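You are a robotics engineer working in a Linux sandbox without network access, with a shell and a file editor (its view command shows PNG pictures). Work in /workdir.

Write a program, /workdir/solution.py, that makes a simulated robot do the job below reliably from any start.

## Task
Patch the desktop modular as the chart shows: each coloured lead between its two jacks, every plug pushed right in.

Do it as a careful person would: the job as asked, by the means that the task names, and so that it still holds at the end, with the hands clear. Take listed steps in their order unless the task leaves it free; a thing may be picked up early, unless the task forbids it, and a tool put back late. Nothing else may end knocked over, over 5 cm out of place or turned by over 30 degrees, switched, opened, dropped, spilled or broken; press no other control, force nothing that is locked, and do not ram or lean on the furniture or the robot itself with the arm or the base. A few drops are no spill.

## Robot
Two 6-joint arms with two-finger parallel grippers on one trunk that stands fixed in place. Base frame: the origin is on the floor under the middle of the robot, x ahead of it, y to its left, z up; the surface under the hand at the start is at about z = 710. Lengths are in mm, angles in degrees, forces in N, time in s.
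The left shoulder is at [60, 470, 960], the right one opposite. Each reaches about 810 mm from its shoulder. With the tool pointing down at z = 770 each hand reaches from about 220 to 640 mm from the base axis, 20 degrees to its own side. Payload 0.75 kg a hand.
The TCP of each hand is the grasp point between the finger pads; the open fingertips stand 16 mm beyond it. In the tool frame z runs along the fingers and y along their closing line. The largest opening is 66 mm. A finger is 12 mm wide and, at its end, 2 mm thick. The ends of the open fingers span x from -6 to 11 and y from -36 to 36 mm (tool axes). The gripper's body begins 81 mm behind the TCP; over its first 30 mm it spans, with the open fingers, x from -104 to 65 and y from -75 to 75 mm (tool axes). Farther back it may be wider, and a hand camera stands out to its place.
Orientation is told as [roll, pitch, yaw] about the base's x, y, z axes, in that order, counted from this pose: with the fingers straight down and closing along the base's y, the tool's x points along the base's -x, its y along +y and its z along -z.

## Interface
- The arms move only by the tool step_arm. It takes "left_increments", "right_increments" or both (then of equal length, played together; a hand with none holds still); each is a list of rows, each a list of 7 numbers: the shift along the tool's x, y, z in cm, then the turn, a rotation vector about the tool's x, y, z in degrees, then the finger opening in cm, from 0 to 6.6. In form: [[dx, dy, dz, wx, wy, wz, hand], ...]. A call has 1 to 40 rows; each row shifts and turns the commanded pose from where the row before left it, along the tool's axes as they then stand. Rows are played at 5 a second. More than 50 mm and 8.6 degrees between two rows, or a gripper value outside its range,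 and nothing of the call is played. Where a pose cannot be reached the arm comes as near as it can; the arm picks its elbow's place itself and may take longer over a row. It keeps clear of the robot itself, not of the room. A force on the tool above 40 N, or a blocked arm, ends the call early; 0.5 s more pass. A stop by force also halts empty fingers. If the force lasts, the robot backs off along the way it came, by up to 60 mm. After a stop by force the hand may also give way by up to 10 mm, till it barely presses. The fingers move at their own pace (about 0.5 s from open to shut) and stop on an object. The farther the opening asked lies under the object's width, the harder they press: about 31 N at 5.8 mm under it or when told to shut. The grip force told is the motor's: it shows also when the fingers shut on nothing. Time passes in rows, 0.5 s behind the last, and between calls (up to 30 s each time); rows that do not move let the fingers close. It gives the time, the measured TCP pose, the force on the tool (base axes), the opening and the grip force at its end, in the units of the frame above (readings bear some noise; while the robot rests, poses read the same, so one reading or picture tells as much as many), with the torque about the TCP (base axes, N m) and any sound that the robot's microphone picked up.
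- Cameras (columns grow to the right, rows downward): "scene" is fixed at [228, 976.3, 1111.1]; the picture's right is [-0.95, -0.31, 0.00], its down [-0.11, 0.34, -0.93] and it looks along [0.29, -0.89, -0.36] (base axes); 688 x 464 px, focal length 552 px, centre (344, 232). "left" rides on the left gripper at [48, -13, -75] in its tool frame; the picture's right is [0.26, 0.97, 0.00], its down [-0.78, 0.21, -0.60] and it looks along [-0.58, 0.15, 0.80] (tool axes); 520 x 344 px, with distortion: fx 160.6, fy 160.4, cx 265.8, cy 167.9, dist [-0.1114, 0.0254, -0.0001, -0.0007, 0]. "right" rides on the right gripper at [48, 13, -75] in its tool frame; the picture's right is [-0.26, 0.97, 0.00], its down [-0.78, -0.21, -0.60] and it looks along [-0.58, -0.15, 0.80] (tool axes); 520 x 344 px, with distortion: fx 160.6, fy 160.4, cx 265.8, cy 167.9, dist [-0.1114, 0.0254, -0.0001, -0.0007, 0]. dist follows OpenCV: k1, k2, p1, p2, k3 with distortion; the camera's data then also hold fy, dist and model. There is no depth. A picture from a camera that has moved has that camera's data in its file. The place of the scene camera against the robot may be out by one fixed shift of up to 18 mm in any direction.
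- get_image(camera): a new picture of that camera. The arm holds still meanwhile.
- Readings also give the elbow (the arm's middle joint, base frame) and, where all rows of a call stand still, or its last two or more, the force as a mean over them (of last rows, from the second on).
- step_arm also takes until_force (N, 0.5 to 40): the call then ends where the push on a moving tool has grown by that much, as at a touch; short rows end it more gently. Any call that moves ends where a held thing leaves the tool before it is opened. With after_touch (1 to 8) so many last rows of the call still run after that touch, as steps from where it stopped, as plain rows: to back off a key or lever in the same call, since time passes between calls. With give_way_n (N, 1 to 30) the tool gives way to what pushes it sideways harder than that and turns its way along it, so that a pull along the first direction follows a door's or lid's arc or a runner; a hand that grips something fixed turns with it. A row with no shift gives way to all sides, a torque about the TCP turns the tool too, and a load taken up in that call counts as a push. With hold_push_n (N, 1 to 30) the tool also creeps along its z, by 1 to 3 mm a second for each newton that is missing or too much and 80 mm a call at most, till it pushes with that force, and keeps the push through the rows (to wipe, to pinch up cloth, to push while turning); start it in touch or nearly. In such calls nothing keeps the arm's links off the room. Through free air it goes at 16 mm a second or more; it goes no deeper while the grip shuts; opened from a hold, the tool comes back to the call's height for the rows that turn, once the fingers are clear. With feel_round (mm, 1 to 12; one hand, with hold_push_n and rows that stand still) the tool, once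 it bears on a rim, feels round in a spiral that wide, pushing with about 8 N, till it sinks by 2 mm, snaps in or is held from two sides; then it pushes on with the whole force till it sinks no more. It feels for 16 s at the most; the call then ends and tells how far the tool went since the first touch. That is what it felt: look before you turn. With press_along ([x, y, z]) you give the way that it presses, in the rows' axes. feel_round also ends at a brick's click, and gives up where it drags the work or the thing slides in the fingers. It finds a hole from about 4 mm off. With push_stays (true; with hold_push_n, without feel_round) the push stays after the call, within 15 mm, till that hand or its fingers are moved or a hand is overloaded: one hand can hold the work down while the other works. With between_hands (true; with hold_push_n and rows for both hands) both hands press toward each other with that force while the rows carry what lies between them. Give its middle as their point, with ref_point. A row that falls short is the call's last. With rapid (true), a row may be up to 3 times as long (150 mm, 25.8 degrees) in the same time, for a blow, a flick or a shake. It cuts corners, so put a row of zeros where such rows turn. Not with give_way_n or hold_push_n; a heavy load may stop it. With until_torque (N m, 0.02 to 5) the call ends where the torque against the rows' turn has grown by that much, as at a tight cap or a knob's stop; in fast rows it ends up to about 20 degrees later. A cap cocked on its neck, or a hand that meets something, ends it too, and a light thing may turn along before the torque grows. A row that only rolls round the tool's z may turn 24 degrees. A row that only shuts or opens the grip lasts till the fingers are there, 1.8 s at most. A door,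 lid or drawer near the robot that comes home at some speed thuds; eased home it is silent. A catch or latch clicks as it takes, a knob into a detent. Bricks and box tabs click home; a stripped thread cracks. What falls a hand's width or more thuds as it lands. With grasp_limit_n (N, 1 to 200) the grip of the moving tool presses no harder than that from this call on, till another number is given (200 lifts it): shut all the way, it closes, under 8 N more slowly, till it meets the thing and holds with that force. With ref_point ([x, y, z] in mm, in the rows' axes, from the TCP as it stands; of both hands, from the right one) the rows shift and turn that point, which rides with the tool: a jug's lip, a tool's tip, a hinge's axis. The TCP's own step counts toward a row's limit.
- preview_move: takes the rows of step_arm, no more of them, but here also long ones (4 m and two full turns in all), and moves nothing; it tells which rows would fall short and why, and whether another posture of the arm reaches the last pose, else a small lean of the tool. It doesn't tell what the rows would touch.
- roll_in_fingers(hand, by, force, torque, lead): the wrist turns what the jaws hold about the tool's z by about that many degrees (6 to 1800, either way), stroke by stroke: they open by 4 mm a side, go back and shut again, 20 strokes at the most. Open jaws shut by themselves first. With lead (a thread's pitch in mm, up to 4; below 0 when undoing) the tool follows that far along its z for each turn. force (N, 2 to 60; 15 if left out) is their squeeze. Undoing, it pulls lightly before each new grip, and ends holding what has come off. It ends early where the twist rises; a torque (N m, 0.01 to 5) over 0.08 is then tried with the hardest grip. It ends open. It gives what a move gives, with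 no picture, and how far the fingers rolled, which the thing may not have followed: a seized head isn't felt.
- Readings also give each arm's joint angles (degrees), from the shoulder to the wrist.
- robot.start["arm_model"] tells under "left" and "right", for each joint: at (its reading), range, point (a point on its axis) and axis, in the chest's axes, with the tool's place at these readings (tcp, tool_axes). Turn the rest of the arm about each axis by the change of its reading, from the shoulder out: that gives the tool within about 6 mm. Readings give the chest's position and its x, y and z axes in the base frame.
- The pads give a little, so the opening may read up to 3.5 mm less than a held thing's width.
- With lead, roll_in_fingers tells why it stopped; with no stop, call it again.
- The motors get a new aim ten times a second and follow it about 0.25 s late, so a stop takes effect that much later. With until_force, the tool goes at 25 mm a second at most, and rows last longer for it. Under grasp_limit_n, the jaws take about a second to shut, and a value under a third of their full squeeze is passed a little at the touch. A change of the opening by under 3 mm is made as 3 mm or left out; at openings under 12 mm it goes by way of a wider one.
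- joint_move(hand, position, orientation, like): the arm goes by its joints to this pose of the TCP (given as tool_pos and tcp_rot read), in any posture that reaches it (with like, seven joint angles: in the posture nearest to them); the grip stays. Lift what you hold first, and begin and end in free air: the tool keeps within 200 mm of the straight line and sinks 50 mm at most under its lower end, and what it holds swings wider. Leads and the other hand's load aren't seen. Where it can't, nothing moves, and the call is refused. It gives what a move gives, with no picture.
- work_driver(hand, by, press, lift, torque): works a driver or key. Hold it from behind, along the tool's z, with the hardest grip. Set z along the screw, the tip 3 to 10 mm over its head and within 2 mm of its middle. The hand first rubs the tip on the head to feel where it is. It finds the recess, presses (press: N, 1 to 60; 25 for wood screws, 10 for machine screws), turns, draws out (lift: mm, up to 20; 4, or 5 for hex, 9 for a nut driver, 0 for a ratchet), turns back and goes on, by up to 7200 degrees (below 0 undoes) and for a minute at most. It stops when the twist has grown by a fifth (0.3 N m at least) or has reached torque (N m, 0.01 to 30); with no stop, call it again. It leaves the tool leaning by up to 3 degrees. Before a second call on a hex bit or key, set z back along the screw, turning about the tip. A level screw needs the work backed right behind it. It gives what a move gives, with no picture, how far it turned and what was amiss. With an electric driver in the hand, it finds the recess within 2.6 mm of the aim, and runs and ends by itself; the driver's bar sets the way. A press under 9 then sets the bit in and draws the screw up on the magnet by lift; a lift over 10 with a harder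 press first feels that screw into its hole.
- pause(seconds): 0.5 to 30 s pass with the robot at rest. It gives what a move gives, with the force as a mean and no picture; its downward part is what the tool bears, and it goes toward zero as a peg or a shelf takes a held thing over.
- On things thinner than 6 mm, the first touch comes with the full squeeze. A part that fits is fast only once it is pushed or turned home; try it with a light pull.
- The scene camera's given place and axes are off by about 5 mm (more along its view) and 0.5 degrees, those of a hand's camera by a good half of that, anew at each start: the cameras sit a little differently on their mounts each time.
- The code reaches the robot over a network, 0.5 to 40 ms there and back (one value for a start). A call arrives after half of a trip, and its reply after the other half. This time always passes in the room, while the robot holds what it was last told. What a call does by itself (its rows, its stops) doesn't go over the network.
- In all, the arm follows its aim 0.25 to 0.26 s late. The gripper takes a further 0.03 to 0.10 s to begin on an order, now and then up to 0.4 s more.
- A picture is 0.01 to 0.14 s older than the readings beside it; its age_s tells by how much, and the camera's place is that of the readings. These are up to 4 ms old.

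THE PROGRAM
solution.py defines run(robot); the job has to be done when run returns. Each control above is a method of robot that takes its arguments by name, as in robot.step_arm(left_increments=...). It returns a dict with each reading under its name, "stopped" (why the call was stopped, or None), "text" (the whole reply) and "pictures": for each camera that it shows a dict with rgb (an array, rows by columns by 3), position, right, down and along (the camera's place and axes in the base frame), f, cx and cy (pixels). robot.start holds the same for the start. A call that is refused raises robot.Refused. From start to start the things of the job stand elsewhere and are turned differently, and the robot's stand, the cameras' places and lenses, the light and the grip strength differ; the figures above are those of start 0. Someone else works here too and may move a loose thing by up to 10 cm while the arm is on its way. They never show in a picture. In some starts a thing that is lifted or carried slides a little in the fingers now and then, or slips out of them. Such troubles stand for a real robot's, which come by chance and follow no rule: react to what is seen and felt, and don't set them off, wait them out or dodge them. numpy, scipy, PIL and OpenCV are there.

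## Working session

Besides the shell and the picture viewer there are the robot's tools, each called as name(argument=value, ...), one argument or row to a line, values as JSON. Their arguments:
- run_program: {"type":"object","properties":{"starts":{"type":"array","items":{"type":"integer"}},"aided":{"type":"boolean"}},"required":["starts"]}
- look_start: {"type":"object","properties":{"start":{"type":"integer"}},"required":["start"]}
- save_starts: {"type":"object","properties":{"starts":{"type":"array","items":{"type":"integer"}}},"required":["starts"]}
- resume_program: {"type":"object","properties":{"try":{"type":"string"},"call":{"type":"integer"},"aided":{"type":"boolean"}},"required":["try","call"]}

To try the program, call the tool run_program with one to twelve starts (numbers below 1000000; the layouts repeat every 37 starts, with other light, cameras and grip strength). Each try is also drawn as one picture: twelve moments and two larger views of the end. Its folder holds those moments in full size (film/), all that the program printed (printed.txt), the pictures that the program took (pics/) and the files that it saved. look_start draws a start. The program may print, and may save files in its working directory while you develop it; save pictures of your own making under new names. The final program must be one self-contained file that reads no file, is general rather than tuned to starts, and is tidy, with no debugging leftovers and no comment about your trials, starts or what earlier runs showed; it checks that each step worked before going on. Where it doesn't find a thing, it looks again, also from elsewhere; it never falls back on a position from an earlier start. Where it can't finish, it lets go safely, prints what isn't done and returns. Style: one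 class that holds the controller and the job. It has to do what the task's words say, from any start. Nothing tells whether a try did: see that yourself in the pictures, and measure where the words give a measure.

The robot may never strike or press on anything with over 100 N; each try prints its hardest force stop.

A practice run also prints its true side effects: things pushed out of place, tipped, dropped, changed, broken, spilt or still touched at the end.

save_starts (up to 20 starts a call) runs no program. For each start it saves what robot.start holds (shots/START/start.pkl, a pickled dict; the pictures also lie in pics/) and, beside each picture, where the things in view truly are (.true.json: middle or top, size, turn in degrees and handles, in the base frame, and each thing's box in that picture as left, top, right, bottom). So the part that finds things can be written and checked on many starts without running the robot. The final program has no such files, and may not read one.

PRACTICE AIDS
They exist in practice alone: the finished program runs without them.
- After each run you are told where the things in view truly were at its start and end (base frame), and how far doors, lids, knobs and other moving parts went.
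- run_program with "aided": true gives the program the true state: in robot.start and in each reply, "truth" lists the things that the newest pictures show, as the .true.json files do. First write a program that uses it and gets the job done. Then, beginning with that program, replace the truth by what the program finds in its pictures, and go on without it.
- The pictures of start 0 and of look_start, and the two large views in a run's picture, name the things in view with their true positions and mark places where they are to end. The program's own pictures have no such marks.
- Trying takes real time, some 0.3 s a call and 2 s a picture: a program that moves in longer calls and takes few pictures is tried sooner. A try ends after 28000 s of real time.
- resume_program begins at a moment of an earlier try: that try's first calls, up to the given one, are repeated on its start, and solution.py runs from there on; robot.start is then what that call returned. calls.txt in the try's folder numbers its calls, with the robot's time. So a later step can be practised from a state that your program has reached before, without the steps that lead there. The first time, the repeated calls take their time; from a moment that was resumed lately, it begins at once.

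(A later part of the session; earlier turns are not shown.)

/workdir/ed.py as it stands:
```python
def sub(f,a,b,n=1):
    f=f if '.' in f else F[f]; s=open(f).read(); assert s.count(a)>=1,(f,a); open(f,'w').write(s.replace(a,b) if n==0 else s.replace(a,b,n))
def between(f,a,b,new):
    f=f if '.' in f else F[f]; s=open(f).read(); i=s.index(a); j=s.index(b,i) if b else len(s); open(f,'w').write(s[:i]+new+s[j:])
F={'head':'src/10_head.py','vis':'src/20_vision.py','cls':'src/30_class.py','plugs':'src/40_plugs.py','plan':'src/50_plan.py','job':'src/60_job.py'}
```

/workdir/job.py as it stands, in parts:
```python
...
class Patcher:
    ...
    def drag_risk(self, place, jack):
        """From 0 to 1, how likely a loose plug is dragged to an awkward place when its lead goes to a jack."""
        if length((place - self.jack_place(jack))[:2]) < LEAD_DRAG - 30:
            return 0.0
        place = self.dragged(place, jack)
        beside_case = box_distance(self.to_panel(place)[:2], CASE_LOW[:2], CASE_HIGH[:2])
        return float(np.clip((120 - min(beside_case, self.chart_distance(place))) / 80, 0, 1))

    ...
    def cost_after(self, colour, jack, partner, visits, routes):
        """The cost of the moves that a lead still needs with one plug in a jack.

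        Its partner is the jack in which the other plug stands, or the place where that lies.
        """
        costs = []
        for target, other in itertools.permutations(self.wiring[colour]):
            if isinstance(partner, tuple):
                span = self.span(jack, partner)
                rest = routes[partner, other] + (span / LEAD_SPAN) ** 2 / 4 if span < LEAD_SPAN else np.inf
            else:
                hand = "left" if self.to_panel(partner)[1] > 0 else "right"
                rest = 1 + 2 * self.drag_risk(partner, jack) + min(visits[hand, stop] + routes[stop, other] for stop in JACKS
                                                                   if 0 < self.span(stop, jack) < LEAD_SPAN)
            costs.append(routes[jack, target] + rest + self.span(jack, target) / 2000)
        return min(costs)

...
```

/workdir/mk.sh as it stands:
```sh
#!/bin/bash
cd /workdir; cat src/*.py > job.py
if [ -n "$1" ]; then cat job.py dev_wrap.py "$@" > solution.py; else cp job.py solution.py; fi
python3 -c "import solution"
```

```bash
cd /workdir && cat src/40_plugs.py; sed -n 1,60p src/20_vision.py; cat dev_wrap.py dev_all.py dev_cfg.py lg.py t_plan.py
```

```text
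    # ---- Plugs in pictures

    def support_z(self, points):
        """Height of the desk or the panel under points."""
        on_case = box_distance(self.to_panel(points)[..., :2], CASE_LOW[:2], CASE_HIGH[:2]) < 0
        return np.where(on_case, self.panel[2], self.desk_z())

    def add_cues(self, view, colour):
        """Give a picture its maps of what is in sight, of a lead's colour, of greyness and of light."""
        tints = self.tints(view)
        wooden = (length(tints - WOOD) < 0.2) & (view.free > 0)
        wood = np.median(tints[wooden], axis=0) if wooden.sum() > 2000 else WOOD
        grey = np.clip(1.2 - 1.2 * length(tints) / length(wood), 0, 1)
        light = np.log(view.rgb.max(-1) + 15)
        view.colour = colour
        view.cues = np.dstack([view.free, colour_map(tints, colour, wood), grey, light]).astype(np.float32)

    def spot_plugs(self, view, colour):
        """Plugs of a colour that seem to lie on the desk or the panel, the clearest first."""
        self.add_cues(view, colour)
        paint = cv2.GaussianBlur(view.cues[..., 1] * view.free, (0, 0), 2)
        peaks = np.argwhere((paint > 0.28) & (paint >= ndimage.maximum_filter(paint, 3) - 0.02)
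                            & (ndimage.uniform_filter(paint, 41) < 0.6))
        if not len(peaks):
            return []
        sights = rays(view, peaks[np.argsort(-paint[tuple(peaks.T)]), ::-1])
        sights = sights[sights[:, 2] < -0.35]
        hits = [view.position + sights * ((z + BARREL_RADIUS - view.position[2]) / sights[:, 2:])
                for z in (self.panel[2], self.desk_z())]
        middles = np.where(self.support_z(hits[0])[:, None] > self.desk_z(), *hits)
        seeds = middles[np.sort(np.unique(np.round(middles / 4), axis=0, return_index=True)[1])]
        seeds = seeds[(length(seeds - view.position) < 520) & (self.chart_distance(seeds) > 0)
                      & (box_distance(seeds[:, :2], DESK_LOW, DESK_HIGH) < 0)][:600]
        if not len(seeds):
            return []
        yaws = np.arange(0, 360, 12.0)
        axes = np.tile(direction(yaws, 0), (len(seeds), 1))
        scores = loose_plug_score([view], np.repeat(seeds, len(yaws), 0) - BARREL_MIDDLE * axes, axes).reshape(len(seeds), -1)
        plugs, tried = [], []
        for index in np.argsort(-scores.max(1)):
            if scores[index].max() < 0.5 or len(tried) >= 8:
                break
            if all(length(seeds[index] - earlier) > 12 for earlier in tried):
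                tried.append(seeds[index])
                plug = self.fit_lying([view], [*seeds[index], yaws[scores[index].argmax()], 0], (3, 3, 0, 6, 0))
                plugs += [plug] if plug.score > 0.85 and np.all(plug.parts[:3] > (0.25, 0.35, 0.12)) else []
        plugs.sort(key=lambda plug: -plug.score)
        return [plug for k, plug in enumerate(plugs) if all(length(plug.middle - p.middle) > 11 for p in plugs[:k])]

    def fit_lying(self, views, start, spread):
        """Fit a loose plug by the middle of its barrel, its yaw and its pitch; lying flat is favoured."""
        def score(values):
            axes = direction(values[:, 3], values[:, 4])
            lift = values[:, 2] - self.support_z(values[:, :3]) - BARREL_RADIUS
            doubt = 0.012 * np.minimum(np.abs(lift), 6) + 0.006 * np.minimum(np.abs(values[:, 4]), 10)
            return loose_plug_score(views, values[:, :3] - BARREL_MIDDLE * axes, axes) - doubt

        values, best = climb(score, start, spread)
        axis = direction(values[3], values[4])
        centre = values[:3] - BARREL_MIDDLE * axis
        parts = np.mean([loose_plug_evidence(view, centre[None], axis[None]) for view in views], axis=0)[:, 0]
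        return SimpleNamespace(middle=values[:3], centre=centre, axis=axis, values=values, score=best, parts=parts,
                               colour=views[0].colour)

    def fit_hold(self, view, hold):
        """Measure how a plug lies in the fingers: its tilt, slide, depth, side shift and skew."""
        red, green, blue = np.moveaxis(view.rgb * np.exp(-np.insert(self.white[view.hand], 1, 0)), -1, 0)
        warmth = (red - blue) / max(np.median(red - blue), 15)
        view.contrasts = np.dstack([view.cues[..., 1], -warmth]).astype(np.float32)

        def poses(values):
            axes = direction(values[:, 4], values[:, 0])
            inward = direction(0.0, values[:, 0] + 90)
            pads = hold.pad + values[:, 2:3] * inward + values[:, 3:4] * [0, 1, 0]
            return pads + (values[:, 1:2] - GRIP_AT) * axes, axes

        def evidence(values):
            centres, axes = poses(values)
            return np.array(near_plug_evidence(view, centres @ view.tool[1].T + view.tool[0], axes @ view.tool[1].T))

        def score(values):
            paint, metal, edges = evidence(values)
            moved = np.log1p(((values[:, :2] - hold.values[:2]) / (2, 3)) ** 2).sum(1)
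            return 0.5 * paint + 0.5 * metal + edges - 0.008 * moved - 0.006 * np.sum((values[:, 2:] / (1.5, 1.2, 0.8)) ** 2, axis=1)

        grid = np.array(list(itertools.product(hold.values[0] + np.arange(-42, 43, 3), np.arange(-18, 13, 1.5), (0,),
                                               (-1.5, 0, 1.5), (0,))))
        starts = [hold.values, grid[score(grid).argmax()]]
        values = max((climb(score, start, (2.5, 1.5, 1, 1, 1), 9) for start in starts), key=lambda found: found[1])[0]
        (centre,), (axis,) = poses(values[None])
        paint, metal, edges = evidence(values[None])[:, 0]
        return SimpleNamespace(pad=hold.pad, axis=axis, centre=centre, values=values, paint=paint, metal=metal, edges=edges)

    def standing_centre(self, jack):
        return self.jack_place(jack) + (PLUG_TIP - self.depth_in(jack)) * UP

    def misses_at(self, plug):
        """How often a plug could not be picked up where it seems to lie."""
        return sum(length(place - plug.centre) < 20 for place in self.failed_picks[plug.colour])

    def loose_plugs(self, view, colour):
        """The loose plugs of a colour in a picture, without any that line up with one in a jack."""
        stands = [self.standing_centre(jack) - BARREL_MIDDLE * UP for jack in self.jacks_with(colour)]
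        return [plug for plug in self.spot_plugs(view, colour) if self.misses_at(plug) < 4
                and all(length(np.cross(unit(plug.middle - view.position), stand - view.position)) > 14 for stand in stands)]

    def jacks_with(self, colour):
        return [jack for jack in self.standing if self.standing[jack] == colour]

    def look_down(self, spot, height, aside=0.0, spin=0.0):
        """A picture of a spot on the desk, taken by the hand on its side."""
        hand = "left" if spot[1] > 0 else "right"
        target = np.array([spot[0], spot[1], self.desk_z()])
        return self.look(hand, target + [-30, aside * SIDE[hand], height], target, spin * SIDE[hand], margin=35)

    def note_leads(self, view):
        """Remember where a picture shows the leads that have not been seen yet."""
        for colour in self.wiring:
            if colour not in self.last_seen:
                plugs = self.loose_plugs(view, colour)[:2]
                self.last_seen.update({colour: [plug.centre for plug in plugs]} if plugs else {})

    def survey(self):
        """Look over the desk on both sides of the modular until every lead has been seen."""
        for x, y in ((520, 330), (640, 430), (430, 430)):
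            for side in (-1, 1):
                view = len(self.last_seen) < len(self.wiring) and self.look_down((x, self.panel[1] + y * side), 280)
                if view:
                    self.note_leads(view)

    def search(self, colour, thorough):
        """Yield the loose plugs of a colour that each of ever more pictures shows, likely places first.

        Short of a thorough search, it looks only near where they were, and not among the cables on the panel.
        """
        hints = self.last_seen.get(colour, [])
        anchors = hints or [self.jack_place(jack) for jack in self.jacks_with(colour)]
        spots = [(x, self.panel[1] + y * side, spin) for side in (1, -1) for x, y, spin in
                 ((620, 290, 0), (600, 480, 0), (480, 300, 0), (460, 480, 0), (340, 320, -90), (720, 380, 0),
                  (560, 100, 0), (400, 100, 0), (310, 100, -90))[:9 if thorough else 5]]
        spots.sort(key=lambda spot: min((length(anchor[:2] - spot[:2]) for anchor in anchors), default=0))
        for x, y, spin in [(*hint[:2], 0) for hint in hints[:1]] + spots[:None if thorough else 2]:
            view = self.look_down((x, y), 260, spin=spin)
            plugs = [plug for plug in (self.loose_plugs(view, colour) if view else ())
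                     if self.support_z(plug.middle) < self.panel[2] or thorough and plug.score > 1.1]
            if plugs:
                yield view, plugs

    def find_plugs(self, colour, thorough):
        """The loose plugs of a lead, each seen from two sides."""
        wanted = 2 - len(self.jacks_with(colour))
        for first, guesses in self.search(colour, thorough):
            for aside in (90, -90):
                second = self.look_down(guesses[0].centre, 200, aside)
                if second is None:
                    continue
                self.add_cues(second, colour)
                plugs = [self.fit_pair(first, second, guess) for guess in guesses[:wanted + 1]]
                plugs = sorted((plug for plug in plugs if plug), key=lambda plug: -plug.score)[:wanted]
                if plugs:
                    self.last_seen[colour] = [plug.centre for plug in plugs]
                    return plugs
        return []

    def fit_pair(self, first, second, guess):
        """Fit a loose plug to two pictures, flat on its support or higher up along the first line of sight."""
        up_sight = (first.position - guess.middle) / (first.position - guess.middle)[2]
        lowest = self.desk_z() + BARREL_RADIUS - guess.middle[2]
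        starts = np.array([[*(guess.middle + rise * up_sight), guess.values[3], pitch]
                           for rise in np.arange(lowest, 50, 3) for pitch in (-36, -24, -12, 0, 12, 24, 36)])
        axes = direction(starts[:, 3], starts[:, 4])
        best = starts[loose_plug_score([first, second], starts[:, :3] - BARREL_MIDDLE * axes, axes).argmax()]
        flat = self.fit_lying([second], guess.values, (4, 4, 0, 3, 0))
        if flat.score > 1.0 and length(flat.middle - guess.middle) < 5 and abs(wrap(flat.values[3] - guess.values[3])) < 5:
            return flat
        plug = self.fit_lying([first, second], best, (3, 3, 3, 5, 7))
        return plug if plug.score > 0.8 and plug.parts[0] > 0.25 and plug.parts[3] > 0.8 else None

    def sight_jack(self, view, jack):
        """Where a picture shows the mouth of a jack, going by the rings around it; None if it can't tell."""
        if not self.match_rings(view, 9):
            return None
        place = self.jack_place(jack)
        rings = self.from_panel(JACK_PLACES[view.jacks]) - place

        def misses(error):
            pixels = project(view, place + error[:3] + rings @ turn(error[3:]).T)
            return np.concatenate([(pixels - view.pixels).ravel() / 0.5, error / (3, 3, 2.5, 0.4, 0.4, 0.4)])

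        error = least_squares(misses, np.zeros(6), loss="soft_l1").x
        return place + error[:3] if length(error[:2]) < 7 else None

    def measure_standing(self, view, jack, mouth):
        """How deep a picture shows the plug in a jack, near the depth that it is thought to have, and how clearly."""
        self.add_cues(view, self.standing[jack])
        depths = self.depth_in(jack) + np.arange(-7, 5.1, 0.5)
        centres = mouth + (PLUG_TIP - depths[:, None]) * UP
        sight, paint, _, _ = sample_plug(view, centres, np.tile(-UP, (len(depths), 1)))
        best = np.argmax(sight["barrel"] * (paint["barrel"] - 0.33 * paint["collar"] - 0.33 * paint["relief"]))
        return depths[best], sight["barrel"][best] * (paint["barrel"][best] - 0.5 * paint["by barrel"][best])


# The chart leans back on its stand and draws the panel at full size. In its own frame
# x runs up the sheet from the desk, y to the left and z out of the sheet.
CHART_LEAN = 30.0
CHART_DOTS = np.concatenate([JACK_PLACES, KNOB_PLACES * [0.955, 1, 1]]) * 0.99 + [140, 0, 0]
CHART_LOW, CHART_HIGH = np.array([0.0, -211.0, -200.0]), np.array([304.0, 211.0, 0.0])

# Colours as (log red - log green, log blue - log green) against white.
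COLOURS = {"yellow": (0.12, -0.64), "orange": (0.49, -0.45), "red": (0.66, -0.12),
           "purple": (0.27, 0.46), "blue": (-0.24, 0.36), "green": (-0.36, -0.35)}
WOOD = np.array([0.26, -0.38])

# A plug, along its axis from its middle toward its tip.
PLUG_BACK, BARREL_BACK, BARREL_MIDDLE, PLUG_TIP = -41.0, -29.0, -13.5, 40.0
BARREL_RADIUS = 7.0
GRIP_AT = -19.0
PLUG_OPENING = 26.0
PLUG_POINTS = np.arange(-40, 41, 10.0)
# How deep the tip is in a jack when the plug just stands in it, and when it is home.
STANDING, HOME = 12.0, 30.0
# How far apart a lead's plugs may be, and how near its loose end is dragged when the other end goes to a jack.
LEAD_SPAN, LEAD_DRAG = 275.0, 245.0
# The merit of a grasp or an approach with nothing in its way.
FULL_MERIT = 1.6
HOIST_COST = 0.5


def tint(rgb):
    logs = np.log(rgb + 10)
    return np.stack([logs[..., 0] - logs[..., 1], logs[..., 2] - logs[..., 1]], -1)


def colour_map(tints, colour, wood=None):
    """From 0 to 1, how much tints are a lead's colour rather than another's, grey or wood."""
    wanted = np.array(COLOURS[colour])
    rivals = [np.array(value) for name, value in COLOURS.items() if name != colour] + [np.zeros(2)]
    ramps = [1.2 * ((tints - rival) @ (wanted - rival)) / np.sum((wanted - rival) ** 2) for rival in rivals]
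    for rival in () if wood is None else (wood, 1.4 * wood):
        gap = max(length(wanted - rival), 0.15)
        ramps.append(((tints - rival) @ unit(wanted - rival) - 0.015) / (gap * np.clip(2 * gap, 0.55, 0.85)))
    return np.clip(np.min(ramps, axis=0), 0, 1).astype(np.float32)


def plug_template():
    """Sample points on and beside a plug, as (along, across, toward the camera), and their groups."""
    def on(along, radius, across):
        return [(s, x * radius, radius * np.sqrt(1 - x * x)) for s in along for x in across]

    def beside(along, across):
        return [(s, x * side, 0) for s in along for x in across for side in (-1, 1)]

    barrel, shaft = np.linspace(-27.5, 0.5, 8), np.linspace(15, 38, 6)
    groups = {"barrel": on(barrel, 7, (-0.8, -0.4, 0, 0.4, 0.8)), "by barrel": beside(barrel, (8.5, 11)),
              "relief": on((-39, -36, -33, -31), 4, (-0.5, 0, 0.5)), "by relief": beside((-39, -36), (6.5, 9)),
              "cable": on((-44, -48, -52), 2.5, (-0.4, 0.4)), "by cable": beside((-46, -51), (5.5,)),
              "collar": on((4, 7, 10), 5, (-0.6, 0, 0.6)),
              "shaft": on(shaft, 3.2, (-0.5, 0, 0.5)), "by shaft": beside(shaft, (5.5, 7.5)) + on((43, 46), 2, (-0.5, 0.5))}
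    members = np.repeat(np.eye(len(groups)), [len(group) for group in groups.values()], axis=0)
< truncated lines 260-279 >
...or 'out of reach' in out['text']: LOG.append(f'{s.n}    STOP {name} {str(out["stopped"] or out["text"][out["text"].index("out of reach"):].split(chr(10))[0])[:200]!r}')
                if out.get('heard'): LOG.append(f'{s.n}    heard {out["heard"]}')
            return out
        return f
def brief(x):
    if isinstance(x, (float, np.floating)): return f'{x:.2f}'
    if isinstance(x, np.ndarray): return str(x) if x.ndim < 2 else 'R'
    if isinstance(x, SimpleNamespace):
        if hasattr(x, 'focal'): return f'view{x.n}'
        if hasattr(x, 'hoist'): return f'{brief(x.grasp)} to {x.jack}{" HOIST" if x.hoist else ""}'
        if hasattr(x, 'hold'): return f'grasp({x.hand} tilt {x.hold.values[0]:.0f} {x.jack or (x.lean, brief(x.plug))} m {x.merit:.1f})'
        if hasattr(x, 'edges'): return f'hold({x.values} p {x.paint:.2f} m {getattr(x, "metal", 9):.2f} e {x.edges:.2f})'
        if hasattr(x, 'parts'): return f'plug({x.centre.round()} yaw {x.values[3]:.0f} pitch {x.values[4]:.0f} s {x.score:.2f})'
        return 'ns'
    if isinstance(x, (list, tuple)) and not all(isinstance(y, int) for y in x): return '(' + ', '.join(map(brief, x)) + ')'
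    return str(x)
class Dev(Patcher):
    def __init__(s, robot):
        s.views = []; s.tag = ''; s.states = {}
        super().__init__(Spy(robot))
    def picture(s, hand):
        v = super().picture(hand); v.n = s.robot.n; v.truth = s.robot.truth; v.tag = s.tag; v.open = s.opening(hand); v.hold = s.held[hand]; v.standing = dict(s.standing); v.seated = set(s.seated); s.views.append(v)
        for old in s.views[-9:-8]:
            keep = any(old is r for r in s.ring_views)
            for k in ('cues', 'contrasts') + (() if keep else ('rgb', 'free')): vars(old).pop(k, None)
        return v
    def play(s, hand, poses, rest=0):
        r = super().play(hand, poses, rest)
        if s.robot.calls: s.robot.calls[-1] += ((hand, posed(hand, s.read_joints[hand], *s.command[hand]) - s.read_joints[hand], s.lags[hand].copy(), s.tag),)
        return r
    def plan_move(s, colour):
        s.states[s.robot.n] = copy.deepcopy({k: v for k, v in vars(s).items() if k not in ('robot', 'views', 'states', 'ring_views', 'reading', 'read_joints', 'aim')})
        LOG.append(f'{s.robot.n} ==== {colour}  t {time.time() - T0:.0f} cpu {time.process_time():.0f} rss {resource.getrusage(0).ru_maxrss // 1000}'); s.dump(False)
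        if time.time() - T0 > LIMIT or len(s.states) > MOVES: raise TimeoutError('dev cap')
        return super().plan_move(colour)
    def dump(s, full=True):
        open('log.txt', 'w').write('\n'.join(LOG) + '\n')
        if not full: return
        V = [{k: x for k, x in vars(v).items() if k in ('hand','joints','read_tool','focal','centre','distortion','mount','position','axes','tool','n','truth','tag','open','jacks','pixels','colour','hold','standing','seated','mouth')} for v in s.views]
        pickle.dump(dict(views=V, panel=s.panel, errors=s.errors, chart=s.chart, white=s.white, calls=s.robot.calls, states=s.states), open('log.pkl', 'wb'))
def trace(name, only_false=False, show=lambda s, a: ''):
    inner = getattr(Dev, name, None)
    if inner is None: return
    def f(s, *a, **k):
        old = s.tag
        if not only_false: s.tag = name
        r = inner(s, *a, **k); s.tag = old
        if not (only_false and r): LOG.append(f'{s.robot.n}  {name} {show(s, a)} -> {brief(r)}')
        return r
    setattr(Dev, name, f)
def tr(s, a):
    if a and len(a) == 3 and s.robot.truth and isinstance(a[1], tuple): return str(a[1]) + str([(t['centre'][2], t.get('tilt')) for t in s.robot.truth if t['name'].endswith('plug') and length((s.jack_place(a[1]) - t['centre'])[:2]) < 20]).replace('.0', '')
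    c = s.views[-1].colour if s.views and hasattr(s.views[-1], 'colour') else '?'
    return str([(t['centre'], t.get('tilt')) for t in s.robot.truth if t['name'] == c + ' patch plug']).replace('.0', '') if s.robot.truth else ''
for n in ('take_loose', 'take_standing', 'grip_standing', 'read_chart', 'clear_mouth', 'lead_order', 'inspect'): trace(n)
trace('lay_down', show=lambda s, a: brief(s.last_seen[a[1]]))
trace('survey', show=lambda s, a: {k: [p[:2].round().tolist() for p in v] for k, v in s.last_seen.items()})
for n in ('find_plugs', 'measure_standing'): trace(n, show=tr)
trace('plan_move'); trace('enter_jack', show=lambda s, a: f'{a[1]} q {s.joints(a[0]).round()}')
trace('calibrate', show=lambda s, a: f'{s.panel} {s.errors[a[0]]} {len(s.ring_views)}')
trace('close_on', show=lambda s, a: f'{s.opening(a[0])} ' + (f'tilt {s.held[a[0]].values[0]:.1f} pad {s.held[a[0]].pad}' if s.held[a[0]] else ''))
trace('measure_hold', show=lambda s, a: f'open {s.opening(a[0])}')
def local(s, h, d): return d @ about_z(heading(s.pose(h)[1][:, 2]))
trace('lower', show=lambda s, a: f'at {local(s, a[0], s.point_of(a[0], a[1]) - getattr(s, "aim", a[2]) if s.held[a[0]] else s.point_of(a[0], a[1]) - a[2])} F {s.force(a[0])}')
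_fh = Dev.find_hole
def fh(s, hand, aim):
    s.aim = aim; v = s.views[-1]; LOG.append(f'{s.robot.n}  ring {len(getattr(v, "jacks", []))} {aim - min((s.jack_place(j) for j in JACKS), key=lambda p: length(p - aim))}')
    r = _fh(s, hand, aim); del s.aim; return r
Dev.find_hole = fh
trace('sight_jack_', show=lambda s, a: f'{len(a[0].jacks)} off {brief(s.ring_offset(a[0], a[1]))} #')
trace('ring_offset_', show=lambda s, a: f'{len(a[0].jacks)}')
_slide, _play = Dev.slide, Dev.play
def play(s, hand, poses, rest=0):
    r = _play(s, hand, poses, rest)
    if s.tag == 'slide':
        h = s.held[hand]; d = local(s, hand, s.point_of(hand, h.centre + h.axis * ((h.pad - h.centre) @ h.axis)) - s.mouth)
        s.steps.append(f'{s.mouth[2] - s.point_of(hand, s.tip_of(hand))[2]:.0f}{"~" if len(poses) > 1 else ":"}{s.down:.0f}({d[0]:.1f},{d[1]:.1f})')
    return r
_pa = Dev.pushing_aim
def pa(s, hand, point, goal, idle, down, side=(0, 0, 0)): s.down = down; return _pa(s, hand, point, goal, idle, down, side)
def slide(s, hand, mouth, depth, limit):
    s.mouth, s.steps, old, s.tag = mouth, [], s.tag, 'slide'; r = _slide(s, hand, mouth, depth, limit); s.tag = old
    LOG.append(f'{s.robot.n}  slide {depth:.0f} ' + ' '.join(s.steps) + (' SNAP' if s.heard("snap") else '' if r > -99 else ' ASTRAY')); return r
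Dev.play, Dev.slide, Dev.pushing_aim = play, slide, pa
_touch = Dev.touch
def touch(s, hand, point, spot):
    r = _touch(s, hand, point, spot); LOG.append(f'{s.robot.n}  T {local(s, hand, r - getattr(s, "aim", spot))}'); return r
Dev.touch = touch
trace('is_caught', show=lambda s, a: '%.1f/%.1f' % s.wiggle); trace('hoist', show=lambda s, a: brief(s.last_seen.get(a[1])) + str(s.snagged or '')); trace('follow', True, lambda s, a: f'{a[0]} at {s.pose(a[0])[0].round()} snag {s.snagged} open {s.opening(a[0])}'); trace('deliver'); trace('forget', show=lambda s, a: a[0])
_strain = Dev.strain
def strain(s, hand):
    r = _strain(s, hand)
    if r > 12: LOG.append(f'{s.robot.n}  strain {r:.0f} F {s.force(hand).round()}')
    return r
Dev.strain = strain
def spy(s, hand, jack, mouth):
    if SPY: old, s.tag = s.tag, 'spy'; v = s.picture(hand); v.mouth = mouth; s.tag = old
Dev.spy = spy; SPY = True
trace('refind_panel', show=lambda s, a: f'{s.panel}'); trace('inspect_hold'); trace('hover', True)
trace('travel', True, lambda s, a: f'{a[0]} {s.joints(a[0]).round()} to {a[1].round()}')
trace('swing_to', show=lambda s, a: f'{a[0]} to {a[1].round()}')
trace('guide', True, lambda s, a: f'miss {a[2] - s.point_of(a[0], a[1])} F {s.force(a[0])} q {s.joints(a[0]).round()}')
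def finale(b):
    if b.robot.truth is None: return
    T = {}
    try:
        for h in HANDS:
            for eye, y in (((-120, 90, 280), 40), ((-170, 130, 190), 90), ((-170, 20, 190), 30), ((-10, 100, 230), 90), ((-60, 280, 190), 100)):
                b.tag = 'end'; v = b.look(h, b.from_panel(np.array(eye) * [1, SIDE[h], 1]), b.from_panel(np.array([0, y*SIDE[h], 0])))
                for t in (v.truth if v else []):
                    if t['name'].endswith('plug'): T[t['name'], round(t['centre'][0]/15), round(t['centre'][1]/15)] = t
            b.park(h)
        ok = set()
        for t in T.values():
            j = min(JACKS, key=lambda j: length(b.jack_place(j) - t['centre'])); c = t['name'].split()[0]
            if j in b.wiring.get(c, []) and t['centre'][2] <= 755 and t['tilt'] < 6: ok.add(j)
            else: LOG.append(f'BAD {c} {j} {t["centre"]} {t["tilt"]}')
        print('TRUE OK', len(ok), 'of 12'); LOG.append(f'TRUE OK {len(ok)} believed {len(b.seated)}')
    except Exception: LOG.append(traceback.format_exc())
def run(robot):
    global T0
    b = Dev(robot); T0 = time.time()
    try: b.patch(); b.finish()
    except TimeoutError: print('dev cap')
    except Exception: LOG.append(traceback.format_exc()); print(traceback.format_exc()[-300:])
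    print('seated', len(b.seated), 'moves', len(b.states), 'setbacks', sum(b.setbacks.values()), 'real', round(time.time() - T0)); b.dump()
    if FINALE: finale(b); b.dump()
LIMIT = 3600; FINALE = False; MOVES = 32
import sys,re
run=sys.argv[1]; lo,hi=(int(sys.argv[2]),int(sys.argv[3])) if len(sys.argv)>3 else (0,1e9); FULL=len(sys.argv)>4
num=lambda s:[float(x) for x in re.findall(r'-?\d+\.?\d*(?:e-?\d+)?',s)]
out=[]
for l in open(f'runs/{run}/log.txt').read().split('\n'):
    m=re.match(r'(\d+) +(\S+) *(.*)',l)
    if not m:
        if l.strip(): out.append('\n'+l[:200])
        continue
    n,k,r=int(m[1]),m[2],m[3]
    if not lo<=n<=hi: continue
    pre,_,res=r.rpartition('->'); res=res.strip(); t=None
    if k=='====': t=f'\n{n} {r.split()[0][:3]}:'
    elif k=='plan_move':
        g=re.match(r'grasp\((\w)\w+ tilt (\S+) (.*) m (\S+)\) to (.*)',res)
        if not g: t='NO MOVE'
        else:
            v=num(g[3]); src=f'{v[0]:.0f}{v[1]:.0f}' if len(v)==2 else f'[{v[2]:.0f},{v[3]:.0f}'+(f',{v[4]:.0f}' if v[4]>722 else '')+f' y{(v[5]+180)%360-180:.0f}'+(f' r{v[0]:.0f}' if v[0] else '')+']'
            t=f'{g[1].upper()}{g[2]} {src} m{g[4]}>'+re.sub(r'[(), ]','',g[5])
    elif k=='find_plugs': t=('notfound'+re.sub(r'[ ]','',pre)) if res=='()' else (f'F{re.sub(" ","",pre)}' if FULL else None)
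    elif k=='measure_hold':
        v=num(res); t=f'C{v[0]:.0f},{v[1]:.0f}'+('' if v[-3]>.5 and v[-2]>.55 and v[-1]>.6 else f'(p{v[-3]:.1f} m{v[-2]:.1f} e{v[-1]:.1f})')
    elif k=='measure_standing':
        v=num(res); z=num(pre)[2:]; t=f'M{v[0]:.0f}@{v[1]:.1f}'+(f'/{784-z[0]:.0f}'+(f't{z[1]:.0f}' if z[1]>4 else '') if z else '')
    elif k=='close_on': w=float(res); t=None if 11.2<w<13 else f'width{w:.1f}'
    elif k=='T': v=num(r); t=f'T({v[0]:.1f},{v[1]:.1f},{v[2]:.1f})' if FULL else f'T{v[2]:.0f}'
    elif k=='slide':
        st=r.split(); tail=[x for x in st if x in('SNAP','ASTRAY')]; d=st[0]; st=[x if FULL else re.sub(r'\(.*','',x) for x in st[1:] if x not in tail]
        if FULL: t=f's{d} '+' '.join(st+tail)
        elif d in('37','4'): t=('push' if d=='37' else 'pull')+(st[-1] if st else '-')+''.join(tail)
        elif st: t='s'+st[-1]+''.join(tail)
    elif k=='is_caught': t=f'W{pre.strip()}'+('' if res=='True' else 'FALSE')
    elif k=='STOP': t='OOR' if 'out of reach' in r else 'FORCE' if 'passed its limit' in r else 'STOP:'+r[35:90]
    elif k=='heard': t=None if 'snap' in r else 'heard '+r
    elif k in('take_loose','take_standing'): t=None if res=='True' else k+'FAIL'
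    elif k=='grip_standing': t='gripFAIL' if res=='None' else None
    elif k=='enter_jack': t='enterFAIL' if res=='None' else None
    elif k=='deliver': t='' if res=='None' else '='+re.sub(r'[(), ]','',res)
    elif k=='hoist': t='hoist'+str([round(x) for x in num(pre)[:2]]).replace(' ','')+(' SNAG' if '{' in pre else '')
    elif k=='lay_down': t='LAY'+str([round(x) for x in num(pre)[:3]]).replace(' ','')
    elif k=='guide': v=num(pre); t=f'guideFAIL({v[0]:.0f},{v[1]:.0f},{v[2]:.0f})'
    elif k=='follow': t='SNAG'+str([round(x) for x in num(pre)[:3]]).replace(' ','') if '{' in pre else None
    elif k=='lower': t='L'+str(num(pre)[:3]).replace(' ','') if FULL else None
    elif k=='ring': t='R'+r.replace('  ',' ') if FULL else None
    elif k=='calibrate': t='P'+str([round(x) for x in num(pre)[:4]]).replace(' ','') if lo==0 and not out else None
    elif k in('survey','read_chart','lead_order','swing_to'): t=None
    elif k in('clear_mouth','inspect_hold','hover','travel','inspect'): t=k+('FAIL' if k in('hover','travel') else '')
    elif k=='strain': t='strain'+r.split()[0]
    elif k=='refind_panel': t='refind'+str([round(x) for x in num(pre)[:4]]).replace(' ','')+res[0]
    else: t=k+' '+r[:100]
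    if t: out.append(t)
print(re.sub(r'(T-?\d+)( T-?\d+)+',lambda m:'T'+m[0].replace(' T',',')[1:],' '.join(out)))
from dl import *
import json,time,job
class R: start={**{h+k:v for h in HANDS for k,v in (('_tool_pos',[400,0,900]),('_tcp_rot',[0,0,0]),('_joint angles',[30,18,0,85,0,78,30]))}}
W={'yellow':[(0,1),(1,0)],'green':[(0,2),(4,0)],'red':[(1,2),(3,0)],'blue':[(2,2),(3,1)],'orange':[(3,2),(5,0)],'purple':[(4,2),(5,1)]}
def things(n):
    T=[]
    for f in glob.glob(f'shots/{n}/pics/*.true.json'):
        for t in json.load(open(f))['things']:
            if all(t['name']!=u['name'] or length(np.array(t['centre'])-u['centre'])>5 for u in T): T.append(t)
    return T
job.HOIST_COST=float(sys.argv[1])
for n in map(int,sys.argv[2:]):
    t0=time.time(); b0,V=load(f'runs/011_start{n}'); b=Patcher(R); b.panel=b0.panel; b.chart=(max(b.panel[0]+190,620),b.panel[1],0); b.wiring=W
    T=things(n); P={c:[SimpleNamespace(centre=np.array([*t['centre'][:2],b.desk_z()+t['centre'][2]-710]),axis=direction((t['yaw']+180)%180-90,0.),colour=c) for t in T if t['name']==c+' patch plug'] for c in W}
    for c in W:
        if len(P[c])<2: s=1 if c in('yellow','orange','blue') else -1; P[c]=[SimpleNamespace(centre=np.array([620,b.panel[1]+s*y,b.desk_z()+7]),axis=direction(0.,0.),colour=c) for y in (380,420)]
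    b.find_plugs=lambda c,thorough:P[c]; b.last_seen={c:[p.centre for p in P[c]] for c in W}; out=[]; N=0
    for c in b.lead_order():
        s=c[0].upper()+':'
        for k in range(8):
            if b.is_patched(c): break
            m=b.plan_move(c); N+=1
            if not m: s+=' FAIL'; break
            g,j=m.grasp,m.jack; s+=f' {g.hand[0]}{g.hold.values[0]:.0f}{"H" if m.hoist else ""}>{j[0]}{j[1]}'+(f'({m.grasp.merit:.1f})' if g.merit<.8 else '')
            if g.jack: del b.standing[g.jack]
            else: P[c]=[p for p in P[c] if p is not g.plug]
            for p in P[c]:
                if m.hoist: p.centre,p.axis=b.landing_place(g.hand,c),direction(0.,0.)
                o=(p.centre-b.jack_place(j))*[1,1,0]
                if length(o)>245: p.centre=b.dragged(p.centre,j); p.axis=unit(o)
            if j in W[c] and b.jacks_with(c): b.seated.add(j)
            b.standing[j]=c; b.depths[j]=12; b.last_seen[c]=[p.centre for p in P[c]]
        out.append(s)
    print(n,b.panel.round(),N,f'{time.time()-t0:.0f}s',' | '.join(out))
```

```bash
cd /workdir && python3 - <<'E'
from ed import *
sub('plan','rest = 1 + 2 * self.drag_risk(partner, jack)','rest = 1 + 4 * self.drag_risk(partner, jack)')
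sub('t_plan.py',"            if g.jack: del b.standing[g.jack]","            b.setbacks['hoist',c]+=bool(g.jack) and m.hoist\n            if g.jack: del b.standing[g.jack]")
E
./mk.sh dev_cfg.py dev_all.py; (python3 t_plan.py -5 0 5 8 23 & python3 t_plan.py 0.5 0 5 8 23 > /tmp/b.txt; wait; cat /tmp/b.txt)
```

```text
0 [393.  58. 743.  -3.] 19 20s Y: l33H>01 l45>10 l36>01 | P: r45H>51 r45>42 r36>51 | O: l40H>00 l45>32 l46>50 | G: r45H>40 r25>52(0.6) l46>02 l54>40 | R: r45H>52 r33>12 l54>30 | B: l45H>00 l45>22 l54>31
5 [485. -52. 744.   2.] 18 16s Y: l45H>01 l45>10 l36>01 | P: r45H>51 r45>42 r36>51 | G: r45H>40 r45>02 r54>40 | O: l45H>12 l45>32 r36>50 | R: r45H>52 r45>30 r36>12 | B: l45H>00 l45>22 l46>31
8 [ 423. -116.  743.    2.] 19 20s P: r45H>51 r45>42 r36>51 | Y: l45H>01 l45>10 l36>01 | G: r45H>40 r45>02 r54>40 | B: l45H>11 l45>22 r54>31 | O: l45H>11 r36H>50 r45>32 r36>50 | R: r45H>52 r45>30 r36>12
23 [394. -67. 743.   1.] 18 18s P: r40H>51 r45>42 r36>51 | Y: l45H>01 l45>10 l36>01 | G: r45H>40 r45>02 r54>40 | O: l45H>11 l33>32(0.8) r36>50 | R: r45H>52(0.8) r45>30 r54>12 | B: l45H>00 l45>31 l46>22
0 [393.  58. 743.  -3.] 19 22s Y: l33H>01 l45>10 l36>01 | P: r45>51 r45>42 r36>51 | O: l40H>00 l45>32 l46>50 | G: r45H>40 r25>52(0.6) l46>02 l54>40 | R: r45>52 r33>12 l54>30 | B: l45>00 l40>22 l54>31
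5 [485. -52. 744.   2.] 18 16s Y: l45H>01 l45>10 l36>01 | P: r45H>51 r45>42 r36>51 | G: r45H>40 r45>02 r54>40 | O: l45H>12 l45>32 r36>50 | R: r45H>52 r45>30 r36>12 | B: l45>00 l40>22 l46>31
8 [ 423. -116.  743.    2.] 19 20s P: r45H>51 r45>42 r36>51 | Y: l45>10 l45>01 r36>10 | G: r45>40 r33>02 r54>40 | B: l45H>11 l45>22 r54>31 | O: l45H>11 r36H>50 r45>32 r36>50 | R: r45H>52 r45>30 r36>12
23 [394. -67. 743.   1.] 18 18s P: r40H>51 r45>42 r36>51 | Y: l45H>01 l45>10 l36>01 | G: r45>40 r25>02(0.8) r54>40 | O: l45H>11 l33>32(0.8) r36>50 | R: r45>52(0.8) r33>30 r54>12 | B: l45H>00 l45>31 l46>22
```

```bash
cd /workdir && echo 'LIMIT = 900; FINALE = False; MOVES = 32; HOIST_COST = -5' > dev_cfg.py && ./mk.sh dev_cfg.py dev_all.py; (timeout 1300 top -b -d 60 -n 20 -w 150 | grep -A8 '^top' > /tmp/top.txt &)
```

```text
(no output)
```

run_program(
  starts=[0,2,5,8,10,23],
  aided=true,
)

```text
start 0: the program ran to its end; ended at 554 s after 384 calls; force stops 0; side effects: none; picture: runs/029_start0/film.png
truly, at the start (base frame, mm): blue patch lead middle [465.0, 554.0, 713.0]; blue patch plug middle [608.0, 513.0, 717.0], turned -114.0 degrees; blue patch plug middle [591.0, 476.0, 717.0], turned -114.0 degrees; orange patch lead middle [545.0, 336.0, 713.0]; orange patch plug middle [674.0, 366.0, 717.0], turned -63.0 degrees; orange patch plug middle [692.0, 330.0, 717.0], turned -63.0 degrees; yellow patch lead middle [448.0, 278.0, 713.0]; yellow patch plug middle [580.0, 308.0, 717.0], turned -66.0 degrees; yellow patch plug middle [597.0, 272.0, 717.0], turned -65.0 degrees; purple patch lead middle [427.0, -234.0, 713.0]; purple patch plug middle [567.0, -187.0, 717.0], turned -79.0 degrees; purple patch plug middle [575.0, -226.0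, 717.0], turned -79.0 degrees; green patch lead middle [550.0, -201.0, 715.0]; green patch plug middle [690.0, -226.0, 717.0], turned -101.0 degrees; red patch lead middle [461.0, -348.0, 713.0]; red patch plug middle [604.0, -385.0, 717.0], turned -112.0 degrees
truly, at the end (base frame, mm): blue patch lead middle [465.0, 554.0, 713.0]; blue patch plug middle [608.0, 513.0, 717.0], turned -114.0 degrees; blue patch plug middle [591.0, 476.0, 717.0], turned -114.0 degrees; orange patch lead middle [366.0, 222.0, 792.0]; orange patch plug middle [443.0, 211.0, 767.0], turned -14.0 degrees; orange patch plug middle [449.0, 334.0, 718.0], turned -18.0 degrees; yellow patch lead middle [386.0, 123.0, 772.0]; yellow patch plug middle [441.0, 150.0, 754.0], turned 46.0 degrees; yellow patch plug middle [402.0, 214.0, 755.0], turned 100.0 degrees; purple patch lead middle [397.0, 6.0, 795.0]; purple patch plug middle [388.0, -96.0, 754.0], turned 99.0 degrees; purple patch plug middle [348.0, -32.0, 754.0], turned 137.0 degrees; green patch lead middle [432.0, -195.0, 713.0]; green patch plug middle [580.0, -186.0, 717.0], turned -103.0 degrees; green patch plug middle [569.0, -246.0, 717.0], turned -113.0 degrees; red patch lead middle [461.0, -348.0, 713.0]
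dev cap
seated 4 moves 9 setbacks 3.0 real 961

start 2: the program ran to its end; ended at 477 s after 312 calls; force stops 0; side effects: none; picture: runs/029_start2/film.png
truly, at the start (base frame, mm): blue patch lead middle [411.0, 411.0, 713.0]; blue patch plug middle [557.0, 439.0, 717.0], turned -87.0 degrees; blue patch plug middle [559.0, 399.0, 717.0], turned -87.0 degrees; orange patch lead middle [503.0, 234.0, 715.0]; orange patch plug middle [615.0, 321.0, 717.0], turned -67.0 degrees; orange patch plug middle [651.0, 284.0, 717.0], turned -64.0 degrees; yellow patch lead middle [519.0, 208.0, 716.0]; yellow patch plug middle [666.0, 216.0, 716.0], turned -93.0 degrees; yellow patch plug middle [665.0, 186.0, 716.0], turned -95.0 degrees; purple patch lead middle [433.0, -305.0, 713.0]; purple patch plug middle [580.0, -285.0, 717.0], turned -90.0 degrees; purple patch plug middle [580.0, -325.0, 717.0], turned -90.0 degrees; green patch lead middle [315.0, -422.0, 713.0]; green patch plug middle [454.0, -368.0, 717.0], turned -77.0 degrees; green patch plug middle [463.0, -407.0, 717.0], turned -76.0 degrees; red patch lead middle [498.0, -414.0, 713.0]
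truly, at the end (base frame, mm): blue patch lead middle [411.0, 411.0, 713.0]; blue patch plug middle [557.0, 439.0, 717.0], turned -87.0 degrees; blue patch plug middle [559.0, 399.0, 717.0], turned -87.0 degrees; orange patch lead middle [425.0, 136.0, 749.0]; orange patch plug middle [527.0, 239.0, 718.0], turned 139.0 degrees; orange patch plug middle [537.0, 221.0, 719.0], turned 143.0 degrees; yellow patch lead middle [440.0, 77.0, 777.0]; yellow patch plug middle [400.0, 98.0, 754.0], turned 99.0 degrees; yellow patch plug middle [446.0, 39.0, 754.0], turned 140.0 degrees; purple patch lead middle [384.0, -206.0, 768.0]; purple patch plug middle [374.0, -151.0, 754.0], turned -156.0 degrees; purple patch plug middle [420.0, -211.0, 754.0], turned 81.0 degrees; green patch lead middle [378.0, -214.0, 799.0]; green patch plug middle [486.0, -335.0, 718.0], turned 41.0 degrees; green patch plug middle [457.0, -146.0, 772.0], turned 71.0 degrees; red patch lead middle [498.0, -414.0, 713.0]
dev cap
seated 4 moves 8 setbacks 2.5 real 902

start 5: the program ran to its end; ended at 497 s after 321 calls; force stops 1, the hardest at 40 N; side effects: none; picture: runs/029_start5/film.png
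truly, at the start (base frame, mm): blue patch lead middle [402.0, 458.0, 713.0]; blue patch plug middle [547.0, 428.0, 717.0], turned -110.0 degrees; blue patch plug middle [534.0, 390.0, 717.0], turned -110.0 degrees; orange patch lead middle [501.0, 283.0, 713.0]; orange patch plug middle [646.0, 314.0, 717.0], turned -86.0 degrees; orange patch plug middle [649.0, 274.0, 717.0], turned -86.0 degrees; yellow patch lead middle [501.0, 213.0, 713.0]; yellow patch plug middle [648.0, 231.0, 717.0], turned -91.0 degrees; yellow patch plug middle [648.0, 191.0, 717.0], turned -91.0 degrees; purple patch lead middle [466.0, -289.0, 713.0]; purple patch plug middle [615.0, -288.0, 717.0], turned -101.0 degrees; purple patch plug middle [607.0, -327.0, 717.0], turned -101.0 degrees; green patch lead middle [587.0, -366.0, 713.0]; green patch plug middle [732.0, -328.0, 717.0], turned -87.0 degrees; green patch plug middle [734.0, -368.0, 717.0], turned -87.0 degrees; red patch lead middle [561.0, -506.0, 713.0]
truly, at the end (base frame, mm): blue patch lead middle [402.0, 458.0, 713.0]; blue patch plug middle [547.0, 428.0, 717.0], turned -110.0 degrees; blue patch plug middle [534.0, 390.0, 717.0], turned -110.0 degrees; orange patch lead middle [494.0, 72.0, 759.0]; orange patch plug middle [529.0, 211.0, 726.0], turned -38.0 degrees; orange patch plug middle [570.0, 185.0, 728.0], turned -40.0 degrees; yellow patch lead middle [464.0, 16.0, 787.0]; yellow patch plug middle [477.0, 104.0, 755.0], turned 100.0 degrees; yellow patch plug middle [520.0, 43.0, 754.0], turned -27.0 degrees; purple patch lead middle [526.0, -133.0, 791.0]; purple patch plug middle [443.0, -145.0, 755.0], turned -113.0 degrees; purple patch plug middle [486.0, -206.0, 754.0], turned 84.0 degrees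; green patch lead middle [618.0, -178.0, 785.0]; green patch plug middle [526.0, -142.0, 768.0], turned -171.0 degrees; green patch plug middle [747.0, -334.0, 718.0], turned 171.0 degrees; red patch lead middle [561.0, -506.0, 713.0]
dev cap
seated 4 moves 9 setbacks 3.5 real 990

start 8: the program ran to its end; ended at 528 s after 345 calls; force stops 0; side effects: none; picture: runs/029_start8/film.png
truly, at the start (base frame, mm): blue patch lead middle [556.0, 262.0, 714.0]; blue patch plug middle [701.0, 262.0, 717.0], turned -90.0 degrees; blue patch plug middle [701.0, 222.0, 717.0], turned -90.0 degrees; orange patch lead middle [450.0, 249.0, 713.0]; orange patch plug middle [597.0, 263.0, 717.0], turned -93.0 degrees; orange patch plug middle [596.0, 223.0, 717.0], turned -92.0 degrees; yellow patch lead middle [333.0, 176.0, 713.0]; yellow patch plug middle [481.0, 184.0, 717.0], turned -95.0 degrees; yellow patch plug middle [478.0, 144.0, 717.0], turned -95.0 degrees; purple patch lead middle [420.0, -365.0, 715.0]; purple patch plug middle [568.0, -343.0, 717.0], turned -88.0 degrees; purple patch plug middle [566.0, -382.0, 717.0], turned -87.0 degrees; green patch lead middle [316.0, -396.0, 714.0]; green patch plug middle [462.0, -415.0, 718.0], turned -107.0 degrees; green patch plug middle [452.0, -458.0, 717.0], turned -107.0 degrees; red patch lead middle [574.0, -439.0, 713.0]
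truly, at the end (base frame, mm): blue patch lead middle [556.0, 262.0, 714.0]; blue patch plug middle [701.0, 262.0, 717.0], turned -90.0 degrees; blue patch plug middle [701.0, 222.0, 717.0], turned -90.0 degrees; orange patch lead middle [450.0, 249.0, 713.0]; orange patch plug middle [597.0, 263.0, 717.0], turned -93.0 degrees; orange patch plug middle [596.0, 223.0, 717.0], turned -92.0 degrees; yellow patch lead middle [365.0, 77.0, 754.0]; yellow patch plug middle [414.0, 47.0, 767.0], turned 61.0 degrees; yellow patch plug middle [489.0, 197.0, 717.0], turned -49.0 degrees; purple patch lead middle [378.0, -236.0, 772.0]; purple patch plug middle [384.0, -202.0, 754.0], turned 159.0 degrees; purple patch plug middle [429.0, -261.0, 755.0], turned 63.0 degrees; green patch lead middle [356.0, -294.0, 727.0]; green patch plug middle [420.0, -412.0, 718.0], turned -150.0 degrees; green patch plug middle [411.0, -433.0, 716.0], turned -151.0 degrees; red patch lead middle [576.0, -439.0, 713.0]
dev cap
seated 2 moves 8 setbacks 7.5 real 1013

start 10: the program ran to its end; ended at 485 s after 331 calls; force stops 0; side effects: none; picture: runs/029_start10/film.png
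truly, at the start (base frame, mm): blue patch lead middle [569.0, 433.0, 716.0]; blue patch plug middle [705.0, 404.0, 717.0], turned -95.0 degrees; blue patch plug middle [701.0, 364.0, 717.0], turned -95.0 degrees; orange patch lead middle [418.0, 360.0, 714.0]; orange patch plug middle [559.0, 409.0, 717.0], turned -77.0 degrees; orange patch plug middle [564.0, 375.0, 717.0], turned -77.0 degrees; yellow patch lead middle [421.0, 311.0, 714.0]; yellow patch plug middle [569.0, 324.0, 717.0], turned -90.0 degrees; yellow patch plug middle [568.0, 289.0, 717.0], turned -90.0 degrees; purple patch lead middle [416.0, -212.0, 713.0]; purple patch plug middle [563.0, -193.0, 717.0], turned -90.0 degrees; purple patch plug middle [563.0, -233.0, 717.0], turned -90.0 degrees; green patch lead middle [429.0, -291.0, 713.0]; green patch plug middle [576.0, -271.0, 717.0], turned -90.0 degrees; green patch plug middle [575.0, -311.0, 717.0], turned -90.0 degrees; red patch lead middle [320.0, -460.0, 713.0]
truly, at the end (base frame, mm): blue patch lead middle [569.0, 433.0, 716.0]; blue patch plug middle [705.0, 403.0, 717.0], turned -95.0 degrees; blue patch plug middle [702.0, 363.0, 717.0], turned -97.0 degrees; orange patch lead middle [451.0, 313.0, 726.0]; orange patch plug middle [562.0, 401.0, 717.0], turned -63.0 degrees; orange patch plug middle [583.0, 383.0, 717.0], turned -56.0 degrees; yellow patch lead middle [442.0, 177.0, 774.0]; yellow patch plug middle [424.0, 207.0, 754.0], turned 59.0 degrees; yellow patch plug middle [459.0, 141.0, 754.0], turned -4.0 degrees; purple patch lead middle [414.0, -14.0, 782.0]; purple patch plug middle [355.0, -35.0, 754.0], turned -66.0 degrees; purple patch plug middle [391.0, -101.0, 755.0], turned 97.0 degrees; green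 patch lead middle [427.0, -293.0, 713.0]; green patch plug middle [573.0, -271.0, 717.0], turned -89.0 degrees; green patch plug middle [574.0, -311.0, 717.0], turned -86.0 degrees; red patch lead middle [320.0, -460.0, 713.0]
dev cap
seated 4 moves 8 setbacks 4.5 real 918

start 23: the program ran to its end; ended at 504 s after 327 calls; force stops 0; side effects: none; picture: runs/029_start23/film.png
truly, at the start (base frame, mm): blue patch lead middle [391.0, 408.0, 713.0]; blue patch plug middle [537.0, 387.0, 717.0], turned -106.0 degrees; blue patch plug middle [527.0, 348.0, 717.0], turned -106.0 degrees; orange patch lead middle [478.0, 324.0, 713.0]; orange patch plug middle [626.0, 317.0, 717.0], turned -100.0 degrees; orange patch plug middle [619.0, 277.0, 717.0], turned -100.0 degrees; yellow patch lead middle [374.0, 187.0, 713.0]; yellow patch plug middle [517.0, 225.0, 717.0], turned -83.0 degrees; yellow patch plug middle [522.0, 185.0, 717.0], turned -83.0 degrees; purple patch lead middle [498.0, -274.0, 734.0]; purple patch plug middle [641.0, -274.0, 717.0], turned -96.0 degrees; purple patch plug middle [637.0, -314.0, 717.0], turned -96.0 degrees; green patch lead middle [383.0, -349.0, 713.0]; green patch plug middle [531.0, -355.0, 717.0], turned -100.0 degrees; green patch plug middle [524.0, -394.0, 717.0], turned -100.0 degrees; red patch lead middle [512.0, -450.0, 713.0]
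truly, at the end (base frame, mm): blue patch lead middle [391.0, 408.0, 713.0]; blue patch plug middle [537.0, 387.0, 717.0], turned -106.0 degrees; blue patch plug middle [527.0, 348.0, 717.0], turned -106.0 degrees; orange patch lead middle [478.0, 324.0, 713.0]; orange patch plug middle [626.0, 317.0, 717.0], turned -100.0 degrees; orange patch plug middle [619.0, 277.0, 717.0], turned -100.0 degrees; yellow patch lead middle [387.0, -1.0, 779.0]; yellow patch plug middle [389.0, 86.0, 754.0], turned 90.0 degrees; yellow patch plug middle [432.0, 25.0, 754.0], turned -69.0 degrees; purple patch lead middle [356.0, -133.0, 780.0]; purple patch plug middle [393.0, -223.0, 754.0], turned 127.0 degrees; purple patch plug middle [350.0, -162.0, 754.0], turned 14.0 degrees; green patch lead middle [414.0, -199.0, 777.0]; green patch plug middle [483.0, -345.0, 718.0], turned 50.0 degrees; green patch plug middle [435.0, -161.0, 772.0], turned 40.0 degrees; red patch lead middle [512.0, -450.0, 713.0]
dev cap
seated 4 moves 8 setbacks 2.5 real 942
```

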